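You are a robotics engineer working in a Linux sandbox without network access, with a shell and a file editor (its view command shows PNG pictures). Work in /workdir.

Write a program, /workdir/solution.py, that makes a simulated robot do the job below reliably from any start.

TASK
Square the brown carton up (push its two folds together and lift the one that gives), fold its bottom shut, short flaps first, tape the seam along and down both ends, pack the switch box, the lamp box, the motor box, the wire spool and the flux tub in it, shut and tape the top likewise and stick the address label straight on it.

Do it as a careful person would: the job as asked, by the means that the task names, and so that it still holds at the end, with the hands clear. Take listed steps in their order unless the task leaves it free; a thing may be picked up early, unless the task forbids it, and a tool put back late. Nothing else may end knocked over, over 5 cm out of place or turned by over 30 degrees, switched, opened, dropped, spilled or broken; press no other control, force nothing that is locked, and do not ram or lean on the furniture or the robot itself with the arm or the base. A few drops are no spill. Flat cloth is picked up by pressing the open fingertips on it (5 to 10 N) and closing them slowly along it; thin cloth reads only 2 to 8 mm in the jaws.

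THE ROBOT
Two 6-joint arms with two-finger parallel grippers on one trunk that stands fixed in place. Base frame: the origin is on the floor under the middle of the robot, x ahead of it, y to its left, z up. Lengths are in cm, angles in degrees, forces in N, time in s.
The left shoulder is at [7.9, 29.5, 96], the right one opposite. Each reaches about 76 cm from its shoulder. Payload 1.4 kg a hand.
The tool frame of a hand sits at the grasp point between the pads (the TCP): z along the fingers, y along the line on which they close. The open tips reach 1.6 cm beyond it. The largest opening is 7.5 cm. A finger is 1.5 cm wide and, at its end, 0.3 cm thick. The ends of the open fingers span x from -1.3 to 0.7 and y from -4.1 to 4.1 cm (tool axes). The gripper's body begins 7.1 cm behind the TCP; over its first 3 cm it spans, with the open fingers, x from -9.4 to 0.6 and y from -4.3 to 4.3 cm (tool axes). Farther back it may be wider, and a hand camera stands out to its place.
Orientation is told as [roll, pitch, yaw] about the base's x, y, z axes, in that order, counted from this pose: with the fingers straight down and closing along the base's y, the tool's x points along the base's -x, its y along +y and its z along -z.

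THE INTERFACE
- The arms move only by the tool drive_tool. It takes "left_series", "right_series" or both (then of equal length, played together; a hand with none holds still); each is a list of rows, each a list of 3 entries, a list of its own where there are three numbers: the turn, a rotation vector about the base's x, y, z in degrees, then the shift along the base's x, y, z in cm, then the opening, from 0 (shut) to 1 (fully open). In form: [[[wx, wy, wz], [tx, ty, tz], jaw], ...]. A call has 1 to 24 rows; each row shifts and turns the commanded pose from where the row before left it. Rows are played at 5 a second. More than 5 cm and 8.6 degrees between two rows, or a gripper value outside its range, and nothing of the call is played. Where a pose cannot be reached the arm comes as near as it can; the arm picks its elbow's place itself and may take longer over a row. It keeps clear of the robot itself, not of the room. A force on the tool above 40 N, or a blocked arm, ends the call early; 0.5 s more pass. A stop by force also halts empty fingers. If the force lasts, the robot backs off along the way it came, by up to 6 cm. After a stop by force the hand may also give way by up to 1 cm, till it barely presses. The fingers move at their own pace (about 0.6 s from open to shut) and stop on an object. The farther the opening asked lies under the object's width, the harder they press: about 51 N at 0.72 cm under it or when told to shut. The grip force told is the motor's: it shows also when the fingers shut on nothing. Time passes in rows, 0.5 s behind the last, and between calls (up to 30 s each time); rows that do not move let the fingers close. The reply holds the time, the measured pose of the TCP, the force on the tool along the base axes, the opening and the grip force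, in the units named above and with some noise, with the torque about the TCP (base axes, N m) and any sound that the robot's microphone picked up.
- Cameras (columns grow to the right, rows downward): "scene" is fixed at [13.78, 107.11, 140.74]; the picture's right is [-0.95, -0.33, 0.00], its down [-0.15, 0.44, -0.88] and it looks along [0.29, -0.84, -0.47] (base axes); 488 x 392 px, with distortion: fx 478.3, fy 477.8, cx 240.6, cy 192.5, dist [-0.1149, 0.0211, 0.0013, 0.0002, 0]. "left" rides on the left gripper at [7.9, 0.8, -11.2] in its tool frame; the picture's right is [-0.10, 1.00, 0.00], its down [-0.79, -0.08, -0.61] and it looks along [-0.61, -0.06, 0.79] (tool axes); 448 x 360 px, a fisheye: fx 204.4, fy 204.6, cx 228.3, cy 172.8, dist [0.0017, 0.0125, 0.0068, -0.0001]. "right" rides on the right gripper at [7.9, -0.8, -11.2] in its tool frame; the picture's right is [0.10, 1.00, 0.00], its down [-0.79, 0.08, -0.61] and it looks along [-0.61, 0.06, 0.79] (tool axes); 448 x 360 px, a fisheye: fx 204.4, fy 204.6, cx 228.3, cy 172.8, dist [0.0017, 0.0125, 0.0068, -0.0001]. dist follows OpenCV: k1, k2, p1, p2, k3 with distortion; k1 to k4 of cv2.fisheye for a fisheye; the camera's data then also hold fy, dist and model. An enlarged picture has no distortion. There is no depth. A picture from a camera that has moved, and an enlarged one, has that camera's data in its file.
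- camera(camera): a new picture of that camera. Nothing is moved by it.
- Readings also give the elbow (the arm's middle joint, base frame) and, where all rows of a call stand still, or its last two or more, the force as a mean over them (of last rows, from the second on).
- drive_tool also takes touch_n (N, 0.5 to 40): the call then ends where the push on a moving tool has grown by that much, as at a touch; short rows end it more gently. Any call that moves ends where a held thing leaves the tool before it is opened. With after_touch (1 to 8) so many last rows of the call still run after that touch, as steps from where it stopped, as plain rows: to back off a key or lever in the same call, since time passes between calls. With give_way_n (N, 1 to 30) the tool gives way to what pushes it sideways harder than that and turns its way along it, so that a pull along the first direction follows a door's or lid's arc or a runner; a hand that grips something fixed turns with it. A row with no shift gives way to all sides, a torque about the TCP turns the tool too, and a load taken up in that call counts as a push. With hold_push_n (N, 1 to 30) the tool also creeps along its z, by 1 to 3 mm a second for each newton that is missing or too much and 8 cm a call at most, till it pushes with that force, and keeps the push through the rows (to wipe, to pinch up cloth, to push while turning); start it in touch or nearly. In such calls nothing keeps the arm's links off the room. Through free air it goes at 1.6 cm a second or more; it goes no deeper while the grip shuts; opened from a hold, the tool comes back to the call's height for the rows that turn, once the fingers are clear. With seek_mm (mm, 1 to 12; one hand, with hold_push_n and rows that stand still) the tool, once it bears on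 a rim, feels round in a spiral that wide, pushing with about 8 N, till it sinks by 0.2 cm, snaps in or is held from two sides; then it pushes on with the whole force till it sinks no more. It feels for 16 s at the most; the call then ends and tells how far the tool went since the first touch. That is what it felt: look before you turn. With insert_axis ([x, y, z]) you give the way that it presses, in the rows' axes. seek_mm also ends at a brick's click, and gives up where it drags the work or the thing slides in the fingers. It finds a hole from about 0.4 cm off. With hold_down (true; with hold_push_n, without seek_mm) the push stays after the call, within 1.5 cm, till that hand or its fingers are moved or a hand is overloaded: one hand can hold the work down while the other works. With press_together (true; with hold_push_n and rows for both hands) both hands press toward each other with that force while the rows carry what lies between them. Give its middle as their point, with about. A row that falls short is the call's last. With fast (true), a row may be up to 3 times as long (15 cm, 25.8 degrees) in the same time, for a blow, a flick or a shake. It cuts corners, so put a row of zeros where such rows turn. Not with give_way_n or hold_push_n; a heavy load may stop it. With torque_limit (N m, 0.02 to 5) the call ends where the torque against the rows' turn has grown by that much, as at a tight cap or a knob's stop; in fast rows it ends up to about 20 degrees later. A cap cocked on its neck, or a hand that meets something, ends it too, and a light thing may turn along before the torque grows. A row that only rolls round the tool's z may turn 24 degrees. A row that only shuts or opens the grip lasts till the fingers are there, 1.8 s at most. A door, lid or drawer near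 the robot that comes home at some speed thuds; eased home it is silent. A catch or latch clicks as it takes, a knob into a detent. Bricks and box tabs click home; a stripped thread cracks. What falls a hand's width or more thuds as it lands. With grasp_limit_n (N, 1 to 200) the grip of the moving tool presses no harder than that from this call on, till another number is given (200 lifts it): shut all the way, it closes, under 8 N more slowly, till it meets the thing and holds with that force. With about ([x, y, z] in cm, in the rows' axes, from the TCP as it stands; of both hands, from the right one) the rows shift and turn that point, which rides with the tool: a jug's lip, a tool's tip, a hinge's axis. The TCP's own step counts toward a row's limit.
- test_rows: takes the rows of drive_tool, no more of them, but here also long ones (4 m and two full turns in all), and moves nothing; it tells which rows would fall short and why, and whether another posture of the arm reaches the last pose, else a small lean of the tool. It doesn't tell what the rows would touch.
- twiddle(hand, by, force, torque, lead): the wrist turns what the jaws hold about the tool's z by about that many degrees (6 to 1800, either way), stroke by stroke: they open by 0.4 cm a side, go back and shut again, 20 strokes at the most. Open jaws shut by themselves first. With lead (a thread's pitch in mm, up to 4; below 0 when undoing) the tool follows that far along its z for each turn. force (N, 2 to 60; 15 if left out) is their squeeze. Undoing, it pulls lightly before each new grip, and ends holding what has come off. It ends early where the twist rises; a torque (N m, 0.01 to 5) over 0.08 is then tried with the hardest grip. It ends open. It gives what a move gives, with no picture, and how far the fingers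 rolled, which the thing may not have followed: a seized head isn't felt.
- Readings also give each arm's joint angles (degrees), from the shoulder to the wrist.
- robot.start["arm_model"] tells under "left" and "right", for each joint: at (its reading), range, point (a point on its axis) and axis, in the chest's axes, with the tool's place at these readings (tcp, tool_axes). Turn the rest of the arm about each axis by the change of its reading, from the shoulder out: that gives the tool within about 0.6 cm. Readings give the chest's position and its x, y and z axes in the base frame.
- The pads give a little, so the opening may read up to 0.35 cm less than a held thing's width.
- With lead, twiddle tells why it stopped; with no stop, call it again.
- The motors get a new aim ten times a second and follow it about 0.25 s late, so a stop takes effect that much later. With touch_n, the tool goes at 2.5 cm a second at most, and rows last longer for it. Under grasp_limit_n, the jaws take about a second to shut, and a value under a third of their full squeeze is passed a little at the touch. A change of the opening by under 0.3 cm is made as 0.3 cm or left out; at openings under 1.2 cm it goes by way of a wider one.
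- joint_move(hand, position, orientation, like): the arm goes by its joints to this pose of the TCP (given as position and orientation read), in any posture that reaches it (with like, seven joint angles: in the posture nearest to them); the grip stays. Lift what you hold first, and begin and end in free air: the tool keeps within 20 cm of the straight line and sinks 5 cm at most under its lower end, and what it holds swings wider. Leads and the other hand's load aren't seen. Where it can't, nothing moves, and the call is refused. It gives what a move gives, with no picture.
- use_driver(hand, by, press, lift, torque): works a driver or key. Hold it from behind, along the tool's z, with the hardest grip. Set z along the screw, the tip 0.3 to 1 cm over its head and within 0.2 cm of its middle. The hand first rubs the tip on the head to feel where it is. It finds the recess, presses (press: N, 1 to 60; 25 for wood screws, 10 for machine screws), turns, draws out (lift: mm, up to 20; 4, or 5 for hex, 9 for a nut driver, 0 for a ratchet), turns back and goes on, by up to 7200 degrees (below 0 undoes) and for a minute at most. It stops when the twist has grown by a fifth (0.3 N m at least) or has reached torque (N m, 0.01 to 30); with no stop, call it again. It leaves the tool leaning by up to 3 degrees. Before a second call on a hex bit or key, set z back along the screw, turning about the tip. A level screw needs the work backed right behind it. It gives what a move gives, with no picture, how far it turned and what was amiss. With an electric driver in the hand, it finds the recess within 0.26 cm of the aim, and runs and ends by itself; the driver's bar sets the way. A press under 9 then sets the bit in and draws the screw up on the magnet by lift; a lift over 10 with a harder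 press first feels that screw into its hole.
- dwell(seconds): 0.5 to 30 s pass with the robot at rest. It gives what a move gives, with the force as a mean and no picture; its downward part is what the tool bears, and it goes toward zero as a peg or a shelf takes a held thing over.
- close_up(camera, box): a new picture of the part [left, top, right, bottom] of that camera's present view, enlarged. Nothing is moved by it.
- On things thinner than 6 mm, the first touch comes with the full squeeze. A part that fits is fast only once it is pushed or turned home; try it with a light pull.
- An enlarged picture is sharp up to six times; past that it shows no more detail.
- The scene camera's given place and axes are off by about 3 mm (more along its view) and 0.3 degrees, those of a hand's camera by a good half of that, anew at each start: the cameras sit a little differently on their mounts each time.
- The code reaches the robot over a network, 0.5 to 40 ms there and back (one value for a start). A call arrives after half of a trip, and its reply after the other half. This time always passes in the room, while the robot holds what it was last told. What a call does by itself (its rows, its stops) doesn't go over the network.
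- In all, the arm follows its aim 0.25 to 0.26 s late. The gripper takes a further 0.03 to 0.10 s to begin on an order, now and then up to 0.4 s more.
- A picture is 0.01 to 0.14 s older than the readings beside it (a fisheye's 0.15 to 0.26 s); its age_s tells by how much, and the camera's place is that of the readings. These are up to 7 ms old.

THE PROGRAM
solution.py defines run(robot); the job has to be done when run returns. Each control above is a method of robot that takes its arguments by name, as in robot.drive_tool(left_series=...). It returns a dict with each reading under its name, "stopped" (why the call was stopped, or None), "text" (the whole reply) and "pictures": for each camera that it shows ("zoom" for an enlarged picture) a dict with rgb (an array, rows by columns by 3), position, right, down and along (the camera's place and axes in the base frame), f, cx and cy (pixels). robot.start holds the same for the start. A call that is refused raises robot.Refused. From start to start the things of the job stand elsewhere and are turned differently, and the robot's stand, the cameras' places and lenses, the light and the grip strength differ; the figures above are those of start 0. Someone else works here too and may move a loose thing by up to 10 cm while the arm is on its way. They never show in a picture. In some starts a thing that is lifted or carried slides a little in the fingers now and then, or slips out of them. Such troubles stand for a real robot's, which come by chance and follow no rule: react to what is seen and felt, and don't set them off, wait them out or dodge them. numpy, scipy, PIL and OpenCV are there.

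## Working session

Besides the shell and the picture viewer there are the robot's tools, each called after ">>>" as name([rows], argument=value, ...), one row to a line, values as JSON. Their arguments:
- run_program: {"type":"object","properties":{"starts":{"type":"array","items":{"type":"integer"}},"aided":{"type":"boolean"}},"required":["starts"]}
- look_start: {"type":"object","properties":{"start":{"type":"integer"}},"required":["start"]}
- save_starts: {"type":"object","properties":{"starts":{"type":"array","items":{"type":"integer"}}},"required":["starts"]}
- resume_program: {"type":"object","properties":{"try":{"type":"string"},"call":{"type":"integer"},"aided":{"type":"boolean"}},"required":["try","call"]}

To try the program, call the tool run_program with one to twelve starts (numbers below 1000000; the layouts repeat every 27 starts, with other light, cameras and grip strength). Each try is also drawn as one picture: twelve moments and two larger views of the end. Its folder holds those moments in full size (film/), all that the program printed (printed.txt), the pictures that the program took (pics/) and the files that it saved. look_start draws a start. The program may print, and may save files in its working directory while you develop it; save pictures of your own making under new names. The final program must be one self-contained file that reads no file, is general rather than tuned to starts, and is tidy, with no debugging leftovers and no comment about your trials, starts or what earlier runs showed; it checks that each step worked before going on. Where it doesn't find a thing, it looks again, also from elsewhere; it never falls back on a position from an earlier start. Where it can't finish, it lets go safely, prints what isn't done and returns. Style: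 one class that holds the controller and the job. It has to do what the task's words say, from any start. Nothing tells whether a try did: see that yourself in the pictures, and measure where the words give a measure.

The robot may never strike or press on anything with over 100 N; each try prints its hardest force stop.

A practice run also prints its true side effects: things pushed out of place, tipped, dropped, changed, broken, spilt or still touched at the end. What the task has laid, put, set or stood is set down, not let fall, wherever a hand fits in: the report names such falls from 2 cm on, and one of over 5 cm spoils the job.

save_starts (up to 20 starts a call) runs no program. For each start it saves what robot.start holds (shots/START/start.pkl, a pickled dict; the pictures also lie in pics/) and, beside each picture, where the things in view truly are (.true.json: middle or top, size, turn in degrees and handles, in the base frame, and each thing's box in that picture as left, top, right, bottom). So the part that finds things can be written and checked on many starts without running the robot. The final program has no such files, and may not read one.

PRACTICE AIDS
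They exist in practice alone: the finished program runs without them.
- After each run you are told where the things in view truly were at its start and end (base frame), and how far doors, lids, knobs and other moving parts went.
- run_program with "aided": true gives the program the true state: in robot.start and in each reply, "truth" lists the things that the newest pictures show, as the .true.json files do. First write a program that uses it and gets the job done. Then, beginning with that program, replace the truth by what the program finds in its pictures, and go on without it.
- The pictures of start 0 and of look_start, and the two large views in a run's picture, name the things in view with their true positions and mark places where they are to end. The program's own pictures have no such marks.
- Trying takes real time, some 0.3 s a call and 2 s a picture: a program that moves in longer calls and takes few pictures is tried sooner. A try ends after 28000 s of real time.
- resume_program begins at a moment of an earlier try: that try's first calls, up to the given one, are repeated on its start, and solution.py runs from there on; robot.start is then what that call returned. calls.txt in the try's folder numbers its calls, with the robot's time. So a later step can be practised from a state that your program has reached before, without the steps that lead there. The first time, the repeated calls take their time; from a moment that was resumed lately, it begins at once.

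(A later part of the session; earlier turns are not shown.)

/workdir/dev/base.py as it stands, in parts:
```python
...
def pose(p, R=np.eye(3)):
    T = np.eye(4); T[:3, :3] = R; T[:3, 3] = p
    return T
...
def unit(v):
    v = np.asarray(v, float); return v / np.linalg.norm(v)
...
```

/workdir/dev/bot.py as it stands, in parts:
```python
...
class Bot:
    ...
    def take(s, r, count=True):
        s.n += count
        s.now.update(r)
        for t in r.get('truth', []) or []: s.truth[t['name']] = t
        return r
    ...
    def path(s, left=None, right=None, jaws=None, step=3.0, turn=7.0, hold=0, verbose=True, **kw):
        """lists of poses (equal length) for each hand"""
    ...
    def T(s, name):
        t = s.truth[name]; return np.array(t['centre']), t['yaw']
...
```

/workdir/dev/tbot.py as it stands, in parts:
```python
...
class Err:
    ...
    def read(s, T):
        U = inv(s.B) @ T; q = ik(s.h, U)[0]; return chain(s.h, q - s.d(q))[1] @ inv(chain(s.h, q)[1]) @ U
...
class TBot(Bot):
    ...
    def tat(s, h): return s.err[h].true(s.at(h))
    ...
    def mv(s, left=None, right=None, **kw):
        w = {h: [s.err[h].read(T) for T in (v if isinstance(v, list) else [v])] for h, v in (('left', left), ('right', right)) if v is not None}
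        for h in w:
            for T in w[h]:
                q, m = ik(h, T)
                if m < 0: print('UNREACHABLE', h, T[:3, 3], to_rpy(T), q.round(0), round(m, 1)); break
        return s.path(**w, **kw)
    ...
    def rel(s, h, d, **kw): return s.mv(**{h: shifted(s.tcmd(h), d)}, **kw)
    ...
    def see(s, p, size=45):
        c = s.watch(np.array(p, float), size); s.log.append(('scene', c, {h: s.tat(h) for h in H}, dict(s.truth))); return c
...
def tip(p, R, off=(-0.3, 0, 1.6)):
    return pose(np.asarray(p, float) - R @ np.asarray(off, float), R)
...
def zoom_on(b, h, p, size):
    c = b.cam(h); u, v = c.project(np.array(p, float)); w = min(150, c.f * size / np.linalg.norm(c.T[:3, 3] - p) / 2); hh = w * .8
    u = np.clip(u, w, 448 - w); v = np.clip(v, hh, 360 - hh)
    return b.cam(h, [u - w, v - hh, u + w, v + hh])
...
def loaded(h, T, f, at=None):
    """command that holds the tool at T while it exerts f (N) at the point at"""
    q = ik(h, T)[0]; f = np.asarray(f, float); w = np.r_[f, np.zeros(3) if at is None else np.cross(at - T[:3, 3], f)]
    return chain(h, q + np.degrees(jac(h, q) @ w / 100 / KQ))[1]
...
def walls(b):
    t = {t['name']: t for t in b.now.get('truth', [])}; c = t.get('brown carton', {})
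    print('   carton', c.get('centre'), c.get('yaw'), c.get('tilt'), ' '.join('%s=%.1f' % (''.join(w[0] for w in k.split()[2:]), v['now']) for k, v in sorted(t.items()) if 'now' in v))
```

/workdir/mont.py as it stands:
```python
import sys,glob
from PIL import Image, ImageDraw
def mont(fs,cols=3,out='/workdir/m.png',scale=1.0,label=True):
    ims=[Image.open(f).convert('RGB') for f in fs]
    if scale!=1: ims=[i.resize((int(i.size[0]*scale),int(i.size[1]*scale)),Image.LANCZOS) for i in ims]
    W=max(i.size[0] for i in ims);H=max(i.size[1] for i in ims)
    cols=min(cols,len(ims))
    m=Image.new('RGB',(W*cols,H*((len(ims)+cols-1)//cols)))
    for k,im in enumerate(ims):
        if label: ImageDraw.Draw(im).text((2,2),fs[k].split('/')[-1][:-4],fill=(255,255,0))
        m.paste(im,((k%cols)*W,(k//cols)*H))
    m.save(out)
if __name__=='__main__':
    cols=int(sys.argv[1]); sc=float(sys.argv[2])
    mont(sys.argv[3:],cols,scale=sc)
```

>>> resume_program(try="023_start1", call=8, aided=true)

```text
start 1: the program ran to its end; ended at 197 s after 112 calls; force stops 0; side effects: parcel goods was pushed out of place; parcel gun was pushed out of place; picture: runs/024_start1/film.png
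truly, at the start (base frame, cm): brown carton middle [52.3, 15.6, 74.2], turned -91.0 degrees; switch box middle [48.6, 40.3, 75.6], turned -82.0 degrees; brown carton inside top [47.3, 15.6, 81.8], turned -91.0 degrees; lamp box middle [56.7, 44.7, 75.7], turned 7.0 degrees; motor box middle [56.8, 37.1, 76.1], turned 2.0 degrees; wire spool middle [40.8, 43.7, 75.8], turned 95.0 degrees; flux tub middle [41.6, 35.7, 76.3], turned -85.0 degrees; address label middle [60.3, -36.1, 81.5], turned -87.0 degrees; brown carton back bottom flap middle [42.8, 0.7, 75.1], turned to 0.0 degrees (shut 90.0, open 0.0); brown carton front bottom flap middle [42.9, 15.7, 74.2], turned to 0.0 degrees (shut 90.0, open 0.0); brown carton left bottom flap middle [43.3, 18.7, 74.8], turned to 0.0 degrees (shut 90.0, open 0.0); brown carton back wall middle [52.1, 0.6, 75.1], turned to 178.0 degrees (shut 90.0, open 0.0); brown carton left wall middle [52.3, 18.6, 74.8], turned to 2.0 degrees (shut 90.0, open 0.0); order tray middle [49.1, 40.3, 74.6], turned -85.0 degrees; blue tape gun middle [51.7, -18.1, 76.9], turned 11.0 degrees; brown carton back top flap middle [61.5, 0.5, 75.1], turned to 0.0 degrees (shut 90.0, open 0.0)
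truly, at the end (base frame, cm): brown carton middle [40.8, 18.0, 74.2], turned -89.0 degrees; switch box middle [48.8, 49.2, 75.6], turned -85.0 degrees; brown carton inside top [35.9, 17.9, 81.8], turned -89.0 degrees; lamp box middle [57.1, 53.3, 75.7], turned 4.0 degrees; motor box middle [56.9, 45.7, 76.1], turned -1.0 degrees; wire spool middle [41.1, 52.9, 75.8], turned 92.0 degrees; flux tub middle [41.6, 44.9, 76.3], turned -88.0 degrees; address label middle [60.3, -36.1, 81.5], turned -87.0 degrees; brown carton left wall middle [40.8, 21.0, 74.8], turned to 2.0 degrees (shut 90.0, open 0.0); brown carton right wall middle [41.2, 0.0, 74.4], turned to 2.0 degrees (shut 90.0, open 0.0); brown carton left bottom flap middle [31.8, 20.8, 74.8], turned to 0.0 degrees (shut 90.0, open 0.0); brown carton back wall middle [41.2, 3.0, 75.1], turned to 178.0 degrees (shut 90.0, open 0.0); brown carton right bottom flap middle [32.2, -0.2, 74.4], turned to -0.0 degrees (shut 90.0, open 0.0); brown carton left top flap middle [49.8, 21.2, 74.8], turned to 0.0 degrees (shut 90.0, open 0.0); brown carton front bottom flap middle [31.5, 17.8, 74.2], turned to 0.0 degrees (shut 90.0, open 0.0); brown carton back bottom flap middle [31.8, 2.8, 75.1], turned to 0.0 degrees (shut 90.0, open 0.0)
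truly, parts that move: brown carton back bottom flap turns from 90 (shut) to 0 (open) degrees: 0 at the start, 0 to 0 on the way, 0 at the end; brown carton front bottom flap turns from 90 (shut) to 0 (open) degrees: 0 at the start, 0 to 0.1 on the way, 0 at the end; brown carton left bottom flap turns from 90 (shut) to 0 (open) degrees: 0 at the start, 0 to 0 on the way, 0 at the end; brown carton back wall turns from 90 (shut) to 0 (open) degrees: 178 at the start, 166.4 to 178 on the way, 178 at the end; brown carton left wall turns from 90 (shut) to 0 (open) degrees: 2 at the start, 2 to 13.6 on the way, 2 at the end; brown carton back top flap turns from 90 (shut) to 0 (open) degrees: 0 at the start, 0 to 0 on the way, 0 at the end; brown carton left top flap turns from 90 (shut) to 0 (open) degrees: 0 at the start, 0 to 0 on the way, 0 at the end; brown carton front top flap turns from 90 (shut) to 0 (open) degrees: 0 at the start, 0 to 0.1 on the way, 0.1 at the end
(45, 0, 45, 0.85) z 73.88 74.68 2.0/0 2.0/0 7.1/0 10.1/0 12.2/0 2.0/0
(45, 0, 45, 0) z 73.88 74.01 2.0/0 2.0/0 2.0/2 2.0/4 2.0/4 2.0/0
(45, 0, 45, 0.45) z 73.87 74.41 2.0/0 2.0/0 2.0/2 2.0/3 11.3/0 2.0/1
(45, 0, 22, 1.8) z 73.88 74.54 2.0/0 2.0/0 6.7/0 10.4/0 13.0/0 2.4/0
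(45, 0, 22, 1.3) z 73.90 74.39 2.0/0 2.0/0 6.2/0 10.5/0 11.6/0 2.0/0
(45, 0, 22, 0) z 73.88 73.98 2.0/0 2.0/0 2.0/2 2.0/3 2.0/3 2.0/0
(28, 0, 45, 0.85) z 73.76 74.72 2.0/0 2.0/0 2.8/2 3.1/3 13.6/0 2.0/0
(15, 0, 45, 0.85) z 73.63 74.68 2.0/0 2.0/0 2.1/2 2.2/3 11.3/0 2.0/0
(28, 0.5, 45, 0.85) z 74.03 74.69 2.0/0 2.0/0 2.0/2 2.0/3 12.7/0 2.0/0
(28, 0, 30, 1.2) z 73.76 74.60 2.0/0 2.0/0 6.1/0 10.4/0 11.7/0 2.1/0
(0, 0, 0, 0) z 73.72 73.82 2.0/0 2.0/0 2.0/1 2.0/3 2.0/3 2.0/0
```

```bash
cd /workdir; cut -c1-260 runs/010_start12/printed.txt; cat runs/010_start12/calls.txt | tr '\n' ';'; cat > solution.py <<'E'
import sys; sys.path.insert(0,'/workdir/dev')
from tbot import *
def ang(b):
    t={t['name']:t for t in b.now['truth']}; w=[180-v['now'] if 'back' in k else v['now'] for k,v in t.items() if 'wall' in k]
    return '%.1f/%s'%(w[0] if w else -1,t.get('brown carton',{}).get('tilt'))
def run(robot):
    b=TBot(robot,1); b.see([42,8,76],50)
    gL,wL,gR,wR=26,0,22,1.5
    p,yaw=b.T('brown carton'); K=pose([p[0],p[1],74],rot(Z,yaw)); k=lambda *a: app(K,a)
    RL=rpy(-gL,0,yaw+90); RR=rpy(gR,0,yaw+90); oL=(-.15,-wL/2-.15,1.85); oR=(-.15,wR/2+.15,1.85)
    b.mv(left=tip(k(-11.8,0,4),RL,oL),right=tip(k(26.8,0,4),RR,oR),jaws={'left':wL/7.5,'right':wR/7.5},verbose=False)
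    b.mv(left=[tip(k(-11.8,0,-.7),RL,oL),tip(k(-9.8,0,-.7),RL,oL)],right=[tip(k(26.8,0,-.5),RR,oR),tip(k(24.6,0,-.5),RR,oR)],step=.5,hold=1,verbose=False)
    PL=app(b.tat('left'),oL); PR=app(b.tat('right'),oR); e=K[:3,0]
    def push(F,th):
        t=np.radians(th); sh=e*np.clip((th-30)/60,0,1)*6; A=PL+sh; C=PR+sh-e*15*(1-np.cos(t))+Z*15*np.sin(t); u=unit(A+Z*.3-C)
        RL=rpy(-gL-np.clip(th-60,0,60)*.55,0,yaw+90); RR=rpy(gR+min(th,90)*.3,-min(th,90)*.15,yaw+90)
        b.mv(left=loaded('left',tip(A,RL,oL),-u*F*[1,1,0]-Z*(3+.1*F),A),right=loaded('right',tip(C,RR,oR),u*F-Z*2*(th==0),C),step=.8,hold=0,verbose=False)
        print(F,th,ang(b),(app(b.tat('left'),oL)-A).round(1),(app(b.tat('right'),oR)-C).round(1))
    for F,th in ((8,0),(20,0),(20,6),(20,10),(15,15),(11,22),(8,30),(5,45),(4,60),(4,75),(4,90),(4,105),(4,118)): push(F,th)
    b.see([42,8,80],60)
    b.rel('right',[0,-10,3],step=1,verbose=False); print(ang(b)); b.rel('left',[0,8,6],verbose=False)
    for i in range(3): b.take(robot.dwell(seconds=10)); walls(b)
    b.see([42,8,80],60)
E
```

```text
#2 t4  r [ 41.6 -18.8  76.7] [  0. -10.   1.] e [0.1 0.1 0.3] [ 0. -0. -0.] F [-0.1  0.1  1.2] w 5.3 
   settled right [-0.14  0.05 -0.02]
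#4 t7  r [ 41.4 -18.9  76.4] [  0. -10.   1.] e [0.1 0.1 0.3] [ 0. -0.  0.] F [-2.6  0.   0.9] w 2.18 
#5 t9  r [ 39.6 -19.5  82.9] [-1. -5.  1.] e [-1.7 -0.6 -1.3] [-1.  4.  0.] F [ 0.  -0.2 -5.7] w 2.18 
{'name': 'blue tape gun', 'centre': [47.0, -17.5, 82.6], 'size': [30.7, 12.5, 5.8], 'yaw': 1.0, 'tilt': 5, 'foot_top_z': [78.2, 87.0], 'handles': [[37.7, -19.5, 83.5]]} [-1.13, -0.34, -5.19] [-0.1, 0.39, 0.01]
#8 t14  r [ 35.9 -23.8  76.7] [ -1. -12. -75.] e [-0.4 -0.6  0.2] [-2.  0. -0.] F [-0.2  1.3  3. ] w 2.18 
#9 t16  r [ 35.9 -23.8  76.7] [ -1. -12. -75.] e [-0.4 -0.6  0.3] [-2.  0.  0.] F [-0.9  0.   0.4] w 5.27 
{'name': 'blue tape gun', 'centre': [39.4, -30.6, 76.9], 'size': [30.7, 12.5, 5.8], 'yaw': -75.0, 'tilt': 0, 'foot_top_z': [74.0, 79.8], 'handles': [[35.2, -22.0, 76.9]]}
#14 t29  r [ 36.1 -25.4  76.7] [ -0.  15. 105.] e [ 0.1 -0.1  0.3] [ 0. -0. -0.] F [-1.5 -0.4  2.6] w 5.27 
   settled right [-0.05 -0.   -0.07]
#17 t32  r [ 36.1 -25.2  76.3] [  0.  15. 105.] e [-0.1 -0.   0. ] [0. 0. 0.] F [ 0.1 -0.1 -0.6] w 2.18 
#18 t35  r [ 35.5 -24.7  87.1] [  2.  12. 106.] e [-0.7  0.5 -1.2] [2. 2. 0.] F [-0.8  0.6 -4.3] w 2.18 
{'name': 'blue tape gun', 'centre': [38.8, -30.0, 87.2], 'size': [30.7, 12.5, 5.8], 'yaw': -75.0, 'tilt': 3, 'foot_top_z': [83.4, 91.1], 'handles': [[34.6, -21.5, 87.8]]}
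#21 t44  r [47.3  2.3 99.9] [-54. -53. 112.] e [-1.2 -0.7 -4.9] [-4.  8. -0.] F [ 5.6  4.6 -4.2] w 2.18 
#22 t46  r [48.   2.7 95.1] [-62. -53. 119.] e [-0.5 -0.3 -1.6] [-1.  4. -0.] F [0.6 0.5 0.6] w 2.18 
{'name': 'blue tape gun', 'centre': [51.5, -0.3, 90.9], 'size': [30.7, 12.5, 5.8], 'yaw': -35.0, 'tilt': 86, 'foot_top_z': [74.5, 107.4], 'handles': [[46.2, 3.2, 97.9]]} [51.7  -0.36 91.08]
#25 t48  r [48.8  3.1 94.4] [-72. -52. 126.] e [0.3 0.1 1.1] [ 1. -1. -0.] F [-2.1  0.5  1.9] w 2.18 
#27 t53  r [38.9  8.8 94.3] [-73. -50. 128.] e [ 0.8 -0.2  1. ] [ 0. -3. -0.] F [2.3 0.9 0.7] w 2.18 
   carton [48.1, 15.9, 74.5] -91.0 2 bbf=0 bw=178 fbf=-0 ftf=0 lbf=0 ltf=0 lw=2
#30 t55  r [34.2 10.1 95.1] [-62. -51. 119.] e [-0.5 -0.9 -2.6] [-4.  3.  0.] F [-0.8 -2.7 -3.7] w 2.18 
   carton [48.1, 15.9, 74.2] -91.0 0 bbf=0 bw=178 fbf=0 ftf=0 lbf=0 ltf=0 lw=2
1 2.4 s drive_tool;2 4.3 s drive_tool;3 5.2 s drive_tool;4 6.7 s drive_tool;5 9.2 s drive_tool;6 9.2 s camera;7 11.9 s drive_tool;8 14.1 s drive_tool;9 16.4 s drive_tool;10 17.7 s drive_tool;11 17.8 s camera;12 23.1 s drive_tool;13 27.2 s drive_tool;14 29.1 s drive_tool;15 29.8 s drive_tool;16 30.6 s drive_tool;17 32.1 s drive_tool;18 35.4 s drive_tool;19 35.4 s camera;20 40.1 s drive_tool;21 44.5 s drive_tool;22 46.2 s drive_tool;23 46.2 s camera;24 46.2 s close_up;25 48.1 s drive_tool;26 48.1 s close_up;27 52.6 s drive_tool;28 52.6 s camera;29 52.7 s close_up;30 55.2 s drive_tool;31 55.2 s camera;32 55.2 s close_up;
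```

>>> resume_program(try="023_start1", call=8, aided=true)

```text
start 1: the program ran to its end; ended at 77 s after 24 calls; force stops 2, the hardest at 40 N; side effects: parcel goods was pushed out of place; parcel gun was pushed out of place; parcel right is still touched; picture: runs/025_start1/film.png
truly, at the start (base frame, cm): brown carton middle [52.3, 15.6, 74.2], turned -91.0 degrees; switch box middle [48.6, 40.3, 75.6], turned -82.0 degrees; brown carton inside top [47.3, 15.6, 81.8], turned -91.0 degrees; lamp box middle [56.7, 44.7, 75.7], turned 7.0 degrees; motor box middle [56.8, 37.1, 76.1], turned 2.0 degrees; wire spool middle [40.8, 43.7, 75.8], turned 95.0 degrees; flux tub middle [41.6, 35.7, 76.3], turned -85.0 degrees; address label middle [60.3, -36.1, 81.5], turned -87.0 degrees; brown carton back bottom flap middle [42.8, 0.7, 75.1], turned to 0.0 degrees (shut 90.0, open 0.0); brown carton front bottom flap middle [42.9, 15.7, 74.2], turned to 0.0 degrees (shut 90.0, open 0.0); brown carton left bottom flap middle [43.3, 18.7, 74.8], turned to 0.0 degrees (shut 90.0, open 0.0); brown carton back wall middle [52.1, 0.6, 75.1], turned to 178.0 degrees (shut 90.0, open 0.0); brown carton left wall middle [52.3, 18.6, 74.8], turned to 2.0 degrees (shut 90.0, open 0.0); order tray middle [49.1, 40.3, 74.6], turned -85.0 degrees; blue tape gun middle [51.7, -18.1, 76.9], turned 11.0 degrees; brown carton back top flap middle [61.5, 0.5, 75.1], turned to 0.0 degrees (shut 90.0, open 0.0)
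truly, at the end (base frame, cm): brown carton middle [44.0, 13.9, 74.2], turned -91.0 degrees; switch box middle [48.8, 49.2, 75.6], turned -85.0 degrees; lamp box middle [57.1, 53.3, 75.7], turned 4.0 degrees; motor box middle [56.9, 45.7, 76.1], turned -1.0 degrees; wire spool middle [41.1, 52.9, 75.8], turned 92.0 degrees; flux tub middle [41.6, 44.9, 76.3], turned -88.0 degrees; address label middle [60.3, -36.1, 81.5], turned -87.0 degrees; brown carton right wall middle [43.7, 0.3, 81.2], turned to 67.2 degrees (shut 90.0, open 0.0); brown carton left wall middle [44.1, 21.6, 81.4], turned to 67.2 degrees (shut 90.0, open 0.0); brown carton back wall middle [43.9, 8.1, 88.4], turned to 112.8 degrees (shut 90.0, open 0.0); brown carton left bottom flap middle [35.1, 21.8, 81.4], turned to 0.0 degrees (shut 90.0, open 0.0); brown carton right bottom flap middle [34.7, 0.5, 81.2], turned to 0.0 degrees (shut 90.0, open 0.0); brown carton right top flap middle [52.7, 0.1, 81.2], turned to 0.0 degrees (shut 90.0, open 0.0); brown carton left top flap middle [53.1, 21.5, 81.4], turned to 0.0 degrees (shut 90.0, open 0.0); brown carton back bottom flap middle [34.5, 8.2, 88.4], turned to 0.0 degrees (shut 90.0, open 0.0); brown carton back top flap middle [53.2, 7.9, 88.4], turned to 0.0 degrees (shut 90.0, open 0.0)
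truly, parts that move: brown carton back bottom flap turns from 90 (shut) to 0 (open) degrees: 0 at the start, 0 to 0 on the way, 0 at the end; brown carton front bottom flap turns from 90 (shut) to 0 (open) degrees: 0 at the start, 0 to 0.2 on the way, 0.2 at the end; brown carton left bottom flap turns from 90 (shut) to 0 (open) degrees: 0 at the start, 0 to 0 on the way, 0 at the end; brown carton back wall turns from 90 (shut) to 0 (open) degrees: 178 at the start, 67.7 to 178 on the way, 112.8 at the end; brown carton left wall turns from 90 (shut) to 0 (open) degrees: 2 at the start, 2 to 112.3 on the way, 67.2 at the end; brown carton back top flap turns from 90 (shut) to 0 (open) degrees: 0 at the start, 0 to 0 on the way, 0 at the end; brown carton right wall turns from 90 (shut) to 0 (open) degrees: 2 at the start, 2 to 112.3 on the way, 67.2 at the end; brown carton right top flap turns from 90 (shut) to 0 (open) degrees: 0 at the start, 0 to 0 on the way, 0 at the end
8 0 2.0/0 [-0.1 -0.3 -0. ] [-0.1  0.4  0.1]
20 0 2.0/0 [-0.2 -0.7  0.1] [-0.4  0.7  0.2]
20 6 7.4/0 [-0.2 -0.6  0.1] [-0.3  0.8  0.1]
20 10 12.0/0 [-0.2 -0.6  0.1] [-0.3  0.8  0.3]
15 15 14.5/1 [-0.1 -0.5  0.1] [-0.1  0.5 -0. ]
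11 22 16.6/2 [-0.1 -0.3  0. ] [-0.1  0.1 -0.4]
8 30 16.1/5 [-0.1 -0.2  0. ] [-0.2 -0.5 -0.6]
5 45 14.5/10 [-0.1  1.3 -0. ] [-0.1 -0.8 -0.6]
4 60 14.6/14 [-0.1  2.7 -0.1] [ 0.3 -1.7 -1. ]
4 75 42.9/7 [-0.1  4.  -0. ] [ 0.2 -1.  -0.5]
4 90 58.0/3 [0.3 4.9 0.1] [ 0.1 -2.1 -0.8]
4 105 87.9/1 [0.9 3.6 0.2] [ 0.1 -0.7  0.5]
4 118 112.0/1 [1.2 1.8 0.2] [-0.2  0.7  0.7]
77.7/1
   carton [44.0, 13.9, 74.2] -91.0 0 bbf=0.0 bw=112.5 lbf=0.0 ltf=0.0 lw=67.5 rbf=0.0 rtf=0.0 rw=67.5
   carton [44.0, 13.9, 74.2] -91.0 0 bbf=0.0 bw=112.7 lbf=0.0 ltf=0.0 lw=67.3 rbf=0.0 rtf=0.0 rw=67.3
   carton [44.0, 13.9, 74.2] -91.0 0 bbf=0.0 bw=112.8 lbf=0.0 ltf=0.0 lw=67.2 rbf=0.0 rtf=0.0 rw=67.2
```

View /workdir/runs/025_start1/film.png

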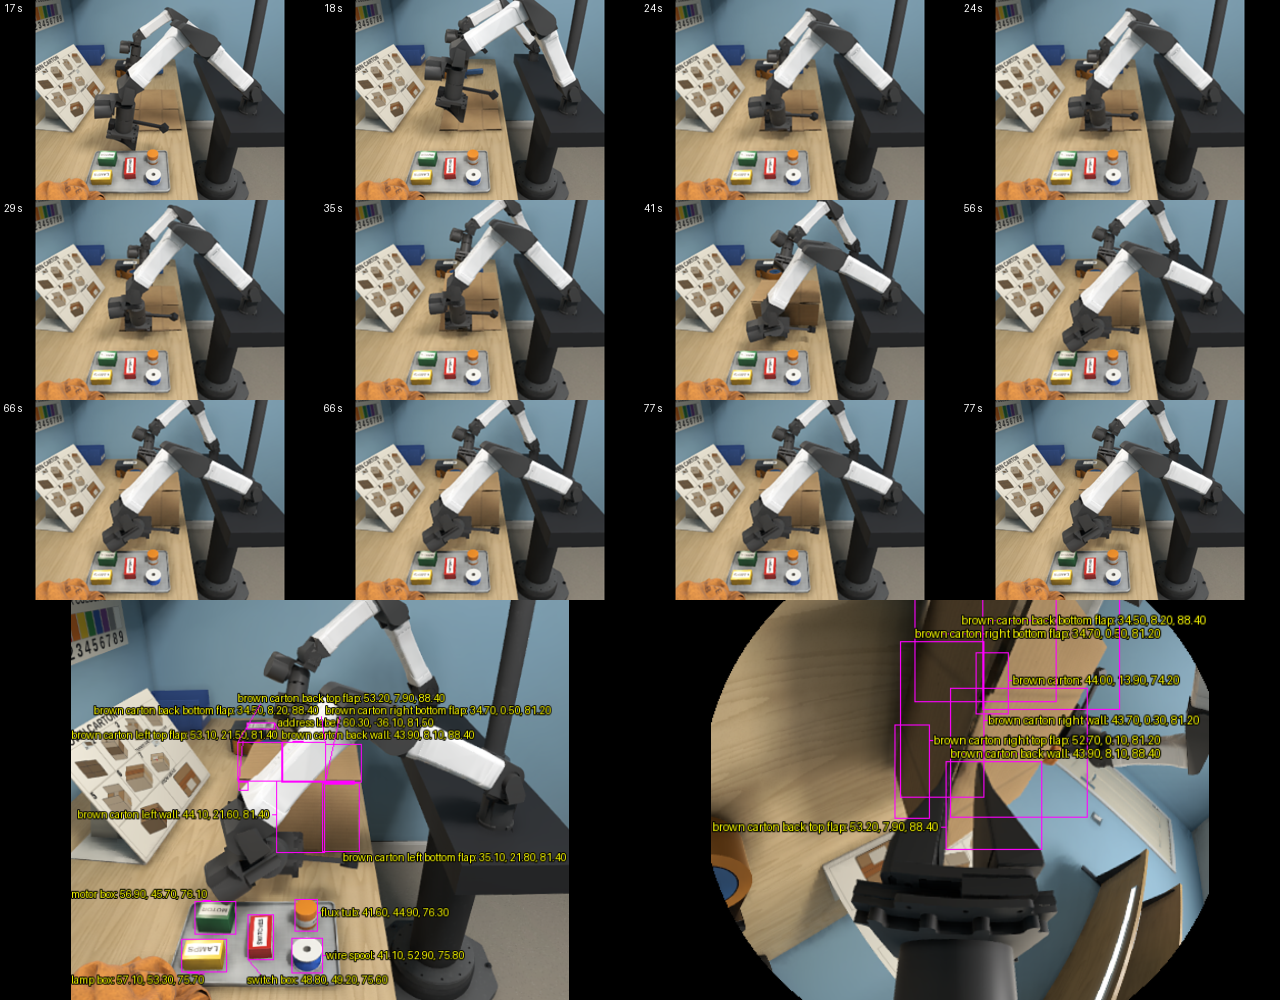

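```bash
cd /workdir; cat runs/025_start1/calls.txt | tr '\n' ';'
```

```text
1 3.4 s drive_tool;2 5.1 s drive_tool;3 8.4 s drive_tool;4 9.6 s drive_tool;5 11.3 s drive_tool;6 13.5 s drive_tool;7 16.9 s drive_tool;8 18.4 s drive_tool;9 18.4 s camera;10 18.5 s close_up;11 19.9 s drive_tool;12 23.6 s drive_tool;13 25.1 s drive_tool;14 27.3 s drive_tool;15 28.4 s drive_tool;16 29.2 s drive_tool;17 30.3 s drive_tool;18 31.4 s drive_tool;19 32.4 s drive_tool;20 33.5 s drive_tool;21 34.7 s drive_tool;22 35.8 s drive_tool;23 36.9 s drive_tool;24 39.2 s drive_tool;25 41.2 s drive_tool;26 41.2 s close_up;27 44.0 s drive_tool;28 45.3 s drive_tool;29 55.8 s dwell;30 66.4 s dwell;31 76.9 s dwell;32 77.0 s close_up;
```

```bash
cd /workdir; python3 - <<'E'
s=open('solution.py').read()
s=s[:s.index("        print(F,th")]+'''        print(F,th,ang(b),(app(b.tat('left'),oL)-A).round(1),(app(b.tat('right'),oR)-C).round(1),b.F('left'),b.F('right'),b.now['stopped'] or '')
        if th in (30,60,105): zoom_on(b,'right',C,8)
    for F,th in ((8,0),(20,0),(20,6),(20,10),(18,15),(15,22),(12,30),(9,45),(7,60),(6,75),(5,90),(4,105),(4,115)): push(F,th)
    b.rel('right',-b.tat('right')[:3,2]*7,step=1,verbose=False); print(ang(b)); b.rel('right',[0,-8,3],verbose=False); print(ang(b)); b.rel('left',[0,8,6],verbose=False)
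    for i in range(2): b.take(robot.dwell(seconds=10)); walls(b)
    b.cam('right')
'''
open('solution.py','w').write(s)
E
```

```text
(no output)
```

>>> resume_program(try="023_start1", call=8, aided=true)

```text
start 1: the program ran to its end; ended at 66 s after 29 calls; force stops 0; side effects: parcel goods was pushed out of place; parcel gun was pushed out of place; picture: runs/026_start1/film.png
truly, at the start (base frame, cm): brown carton middle [52.3, 15.6, 74.2], turned -91.0 degrees; switch box middle [48.6, 40.3, 75.6], turned -82.0 degrees; brown carton inside top [47.3, 15.6, 81.8], turned -91.0 degrees; lamp box middle [56.7, 44.7, 75.7], turned 7.0 degrees; motor box middle [56.8, 37.1, 76.1], turned 2.0 degrees; wire spool middle [40.8, 43.7, 75.8], turned 95.0 degrees; flux tub middle [41.6, 35.7, 76.3], turned -85.0 degrees; address label middle [60.3, -36.1, 81.5], turned -87.0 degrees; brown carton back bottom flap middle [42.8, 0.7, 75.1], turned to 0.0 degrees (shut 90.0, open 0.0); brown carton front bottom flap middle [42.9, 15.7, 74.2], turned to 0.0 degrees (shut 90.0, open 0.0); brown carton left bottom flap middle [43.3, 18.7, 74.8], turned to 0.0 degrees (shut 90.0, open 0.0); brown carton back wall middle [52.1, 0.6, 75.1], turned to 178.0 degrees (shut 90.0, open 0.0); brown carton left wall middle [52.3, 18.6, 74.8], turned to 2.0 degrees (shut 90.0, open 0.0); order tray middle [49.1, 40.3, 74.6], turned -85.0 degrees; blue tape gun middle [51.7, -18.1, 76.9], turned 11.0 degrees; brown carton back top flap middle [61.5, 0.5, 75.1], turned to 0.0 degrees (shut 90.0, open 0.0)
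truly, at the end (base frame, cm): brown carton middle [43.5, 12.2, 74.2], turned -92.0 degrees; switch box middle [48.8, 49.2, 75.6], turned -85.0 degrees; brown carton inside top [38.6, 12.4, 81.8], turned -92.0 degrees; lamp box middle [57.1, 53.3, 75.7], turned 4.0 degrees; motor box middle [56.9, 45.7, 76.1], turned -1.0 degrees; wire spool middle [41.1, 52.9, 75.8], turned 92.0 degrees; flux tub middle [41.6, 44.9, 76.3], turned -88.0 degrees; address label middle [60.3, -36.1, 81.5], turned -87.0 degrees; brown carton left wall middle [43.7, 17.8, 80.1], turned to 47.8 degrees (shut 90.0, open 0.0); brown carton back wall middle [43.2, 2.2, 85.7], turned to 132.2 degrees (shut 90.0, open 0.0); brown carton left bottom flap middle [34.7, 18.1, 80.1], turned to 0.0 degrees (shut 90.0, open 0.0); brown carton right wall middle [43.1, -3.5, 79.8], turned to 47.8 degrees (shut 90.0, open 0.0); brown carton back bottom flap middle [33.9, 2.4, 85.7], turned to 0.0 degrees (shut 90.0, open 0.0); brown carton left top flap middle [52.7, 17.6, 80.1], turned to 0.0 degrees (shut 90.0, open 0.0); brown carton back top flap middle [52.6, 1.9, 85.7], turned to 0.0 degrees (shut 90.0, open 0.0); brown carton right bottom flap middle [34.1, -3.2, 79.8], turned to 0.0 degrees (shut 90.0, open 0.0)
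truly, parts that move: brown carton back bottom flap turns from 90 (shut) to 0 (open) degrees: 0 at the start, 0 to 0 on the way, 0 at the end; brown carton front bottom flap turns from 90 (shut) to 0 (open) degrees: 0 at the start, 0 to 0.7 on the way, 0.7 at the end; brown carton left bottom flap turns from 90 (shut) to 0 (open) degrees: 0 at the start, 0 to 0 on the way, 0 at the end; brown carton back wall turns from 90 (shut) to 0 (open) degrees: 178 at the start, 69.3 to 178 on the way, 132.2 at the end; brown carton left wall turns from 90 (shut) to 0 (open) degrees: 2 at the start, 2 to 110.7 on the way, 47.8 at the end; brown carton back top flap turns from 90 (shut) to 0 (open) degrees: 0 at the start, 0 to 0 on the way, 0 at the end; brown carton right wall turns from 90 (shut) to 0 (open) degrees: 2 at the start, 2 to 110.7 on the way, 47.8 at the end; brown carton right top flap turns from 90 (shut) to 0 (open) degrees: 0 at the start, 0 to 0 on the way, 0 at the end
8 0 2.0/0 [-0.1 -0.4  0. ] [-0.1  0.4  0.1] [1.6 8.3 2. ] [ 3.2 -5.4 -0.2] 
20 0 2.0/0 [-0.2 -0.7  0.1] [-0.4  0.8  0.2] [ 2.5 18.7  3.2] [ -5.7 -18.7   2.1] 
20 6 8.0/0 [-0.2 -0.7  0.1] [-0.3  0.8  0.3] [-0.4 17.2  4.5] [  6.7 -15.5  -0.1] 
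20 10 12.9/0 [-0.2 -0.7  0.1] [-0.3  0.9  0.5] [ 0.2 18.1  4.5] [  5.2 -16.2   1.5] 
18 15 16.2/0 [-0.2 -0.7  0.1] [-0.1  0.8  0.1] [ 4.6 16.3  3.6] [  2.  -15.    0.9] 
15 22 24.6/0 [-0.2 -0.6  0.1] [-0.   0.8  0.3] [ 0.1 12.   4.7] [ -4.6 -13.8   2.5] 
12 30 32.3/0 [-0.2 -0.5  0.1] [-0.1  0.8  0.3] [-3.2  9.8  3. ] [ 7.9 -8.3  2.3] 
9 45 43.1/1 [0.  0.4 0. ] [-0.3  0.9 -0. ] [ 1.6 10.   4.2] [ 5.2 -2.7  0.5] 
7 60 52.9/1 [ 0.2  1.2 -0. ] [-0.5  0.5 -0.5] [ 2.1 11.1  6.9] [ 0.  -4.2 -1.1] 
6 75 69.9/0 [0.3 1.1 0.1] [-0.4  0.3 -0.5] [2.7 7.5 3.6] [ 3.9 -2.9  1.4] 
5 90 81.6/1 [0.5 1.8 0.1] [-0.3  0.1 -0.2] [-4.7  3.5  2.1] [-1.  -3.9  2.9] 
4 105 99.3/1 [0.5 1.2 0.1] [-0.4  0.2  0.3] [-1.2  5.7  5.2] [-2.7 -3.6  1.9] 
4 115 110.7/1 [0.5 0.9 0.2] [-0.4  0.3  0.5] [-0.8  3.3  4.4] [-1.6 -2.2  2. ] 
59.1/0
48.2/0
   carton [43.5, 12.2, 74.2] -92.0 0 bbf=0.0 btf=0.0 bw=132.2 lbf=0.0 ltf=0.0 lw=47.8 rbf=0.0 rtf=0.0 rw=47.8
   carton [43.5, 12.2, 74.2] -92.0 0 bbf=0.0 btf=0.0 bw=132.2 lbf=0.0 ltf=0.0 lw=47.8 rbf=0.0 rtf=0.0 rw=47.8
```

```bash
cd /workdir; python3 mont.py 4 .8 $(ls runs/026_start1/pics/*zoom.png | tail -3) $(ls runs/026_start1/pics/*right.png | tail -1)
```

```text
(no output)
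```

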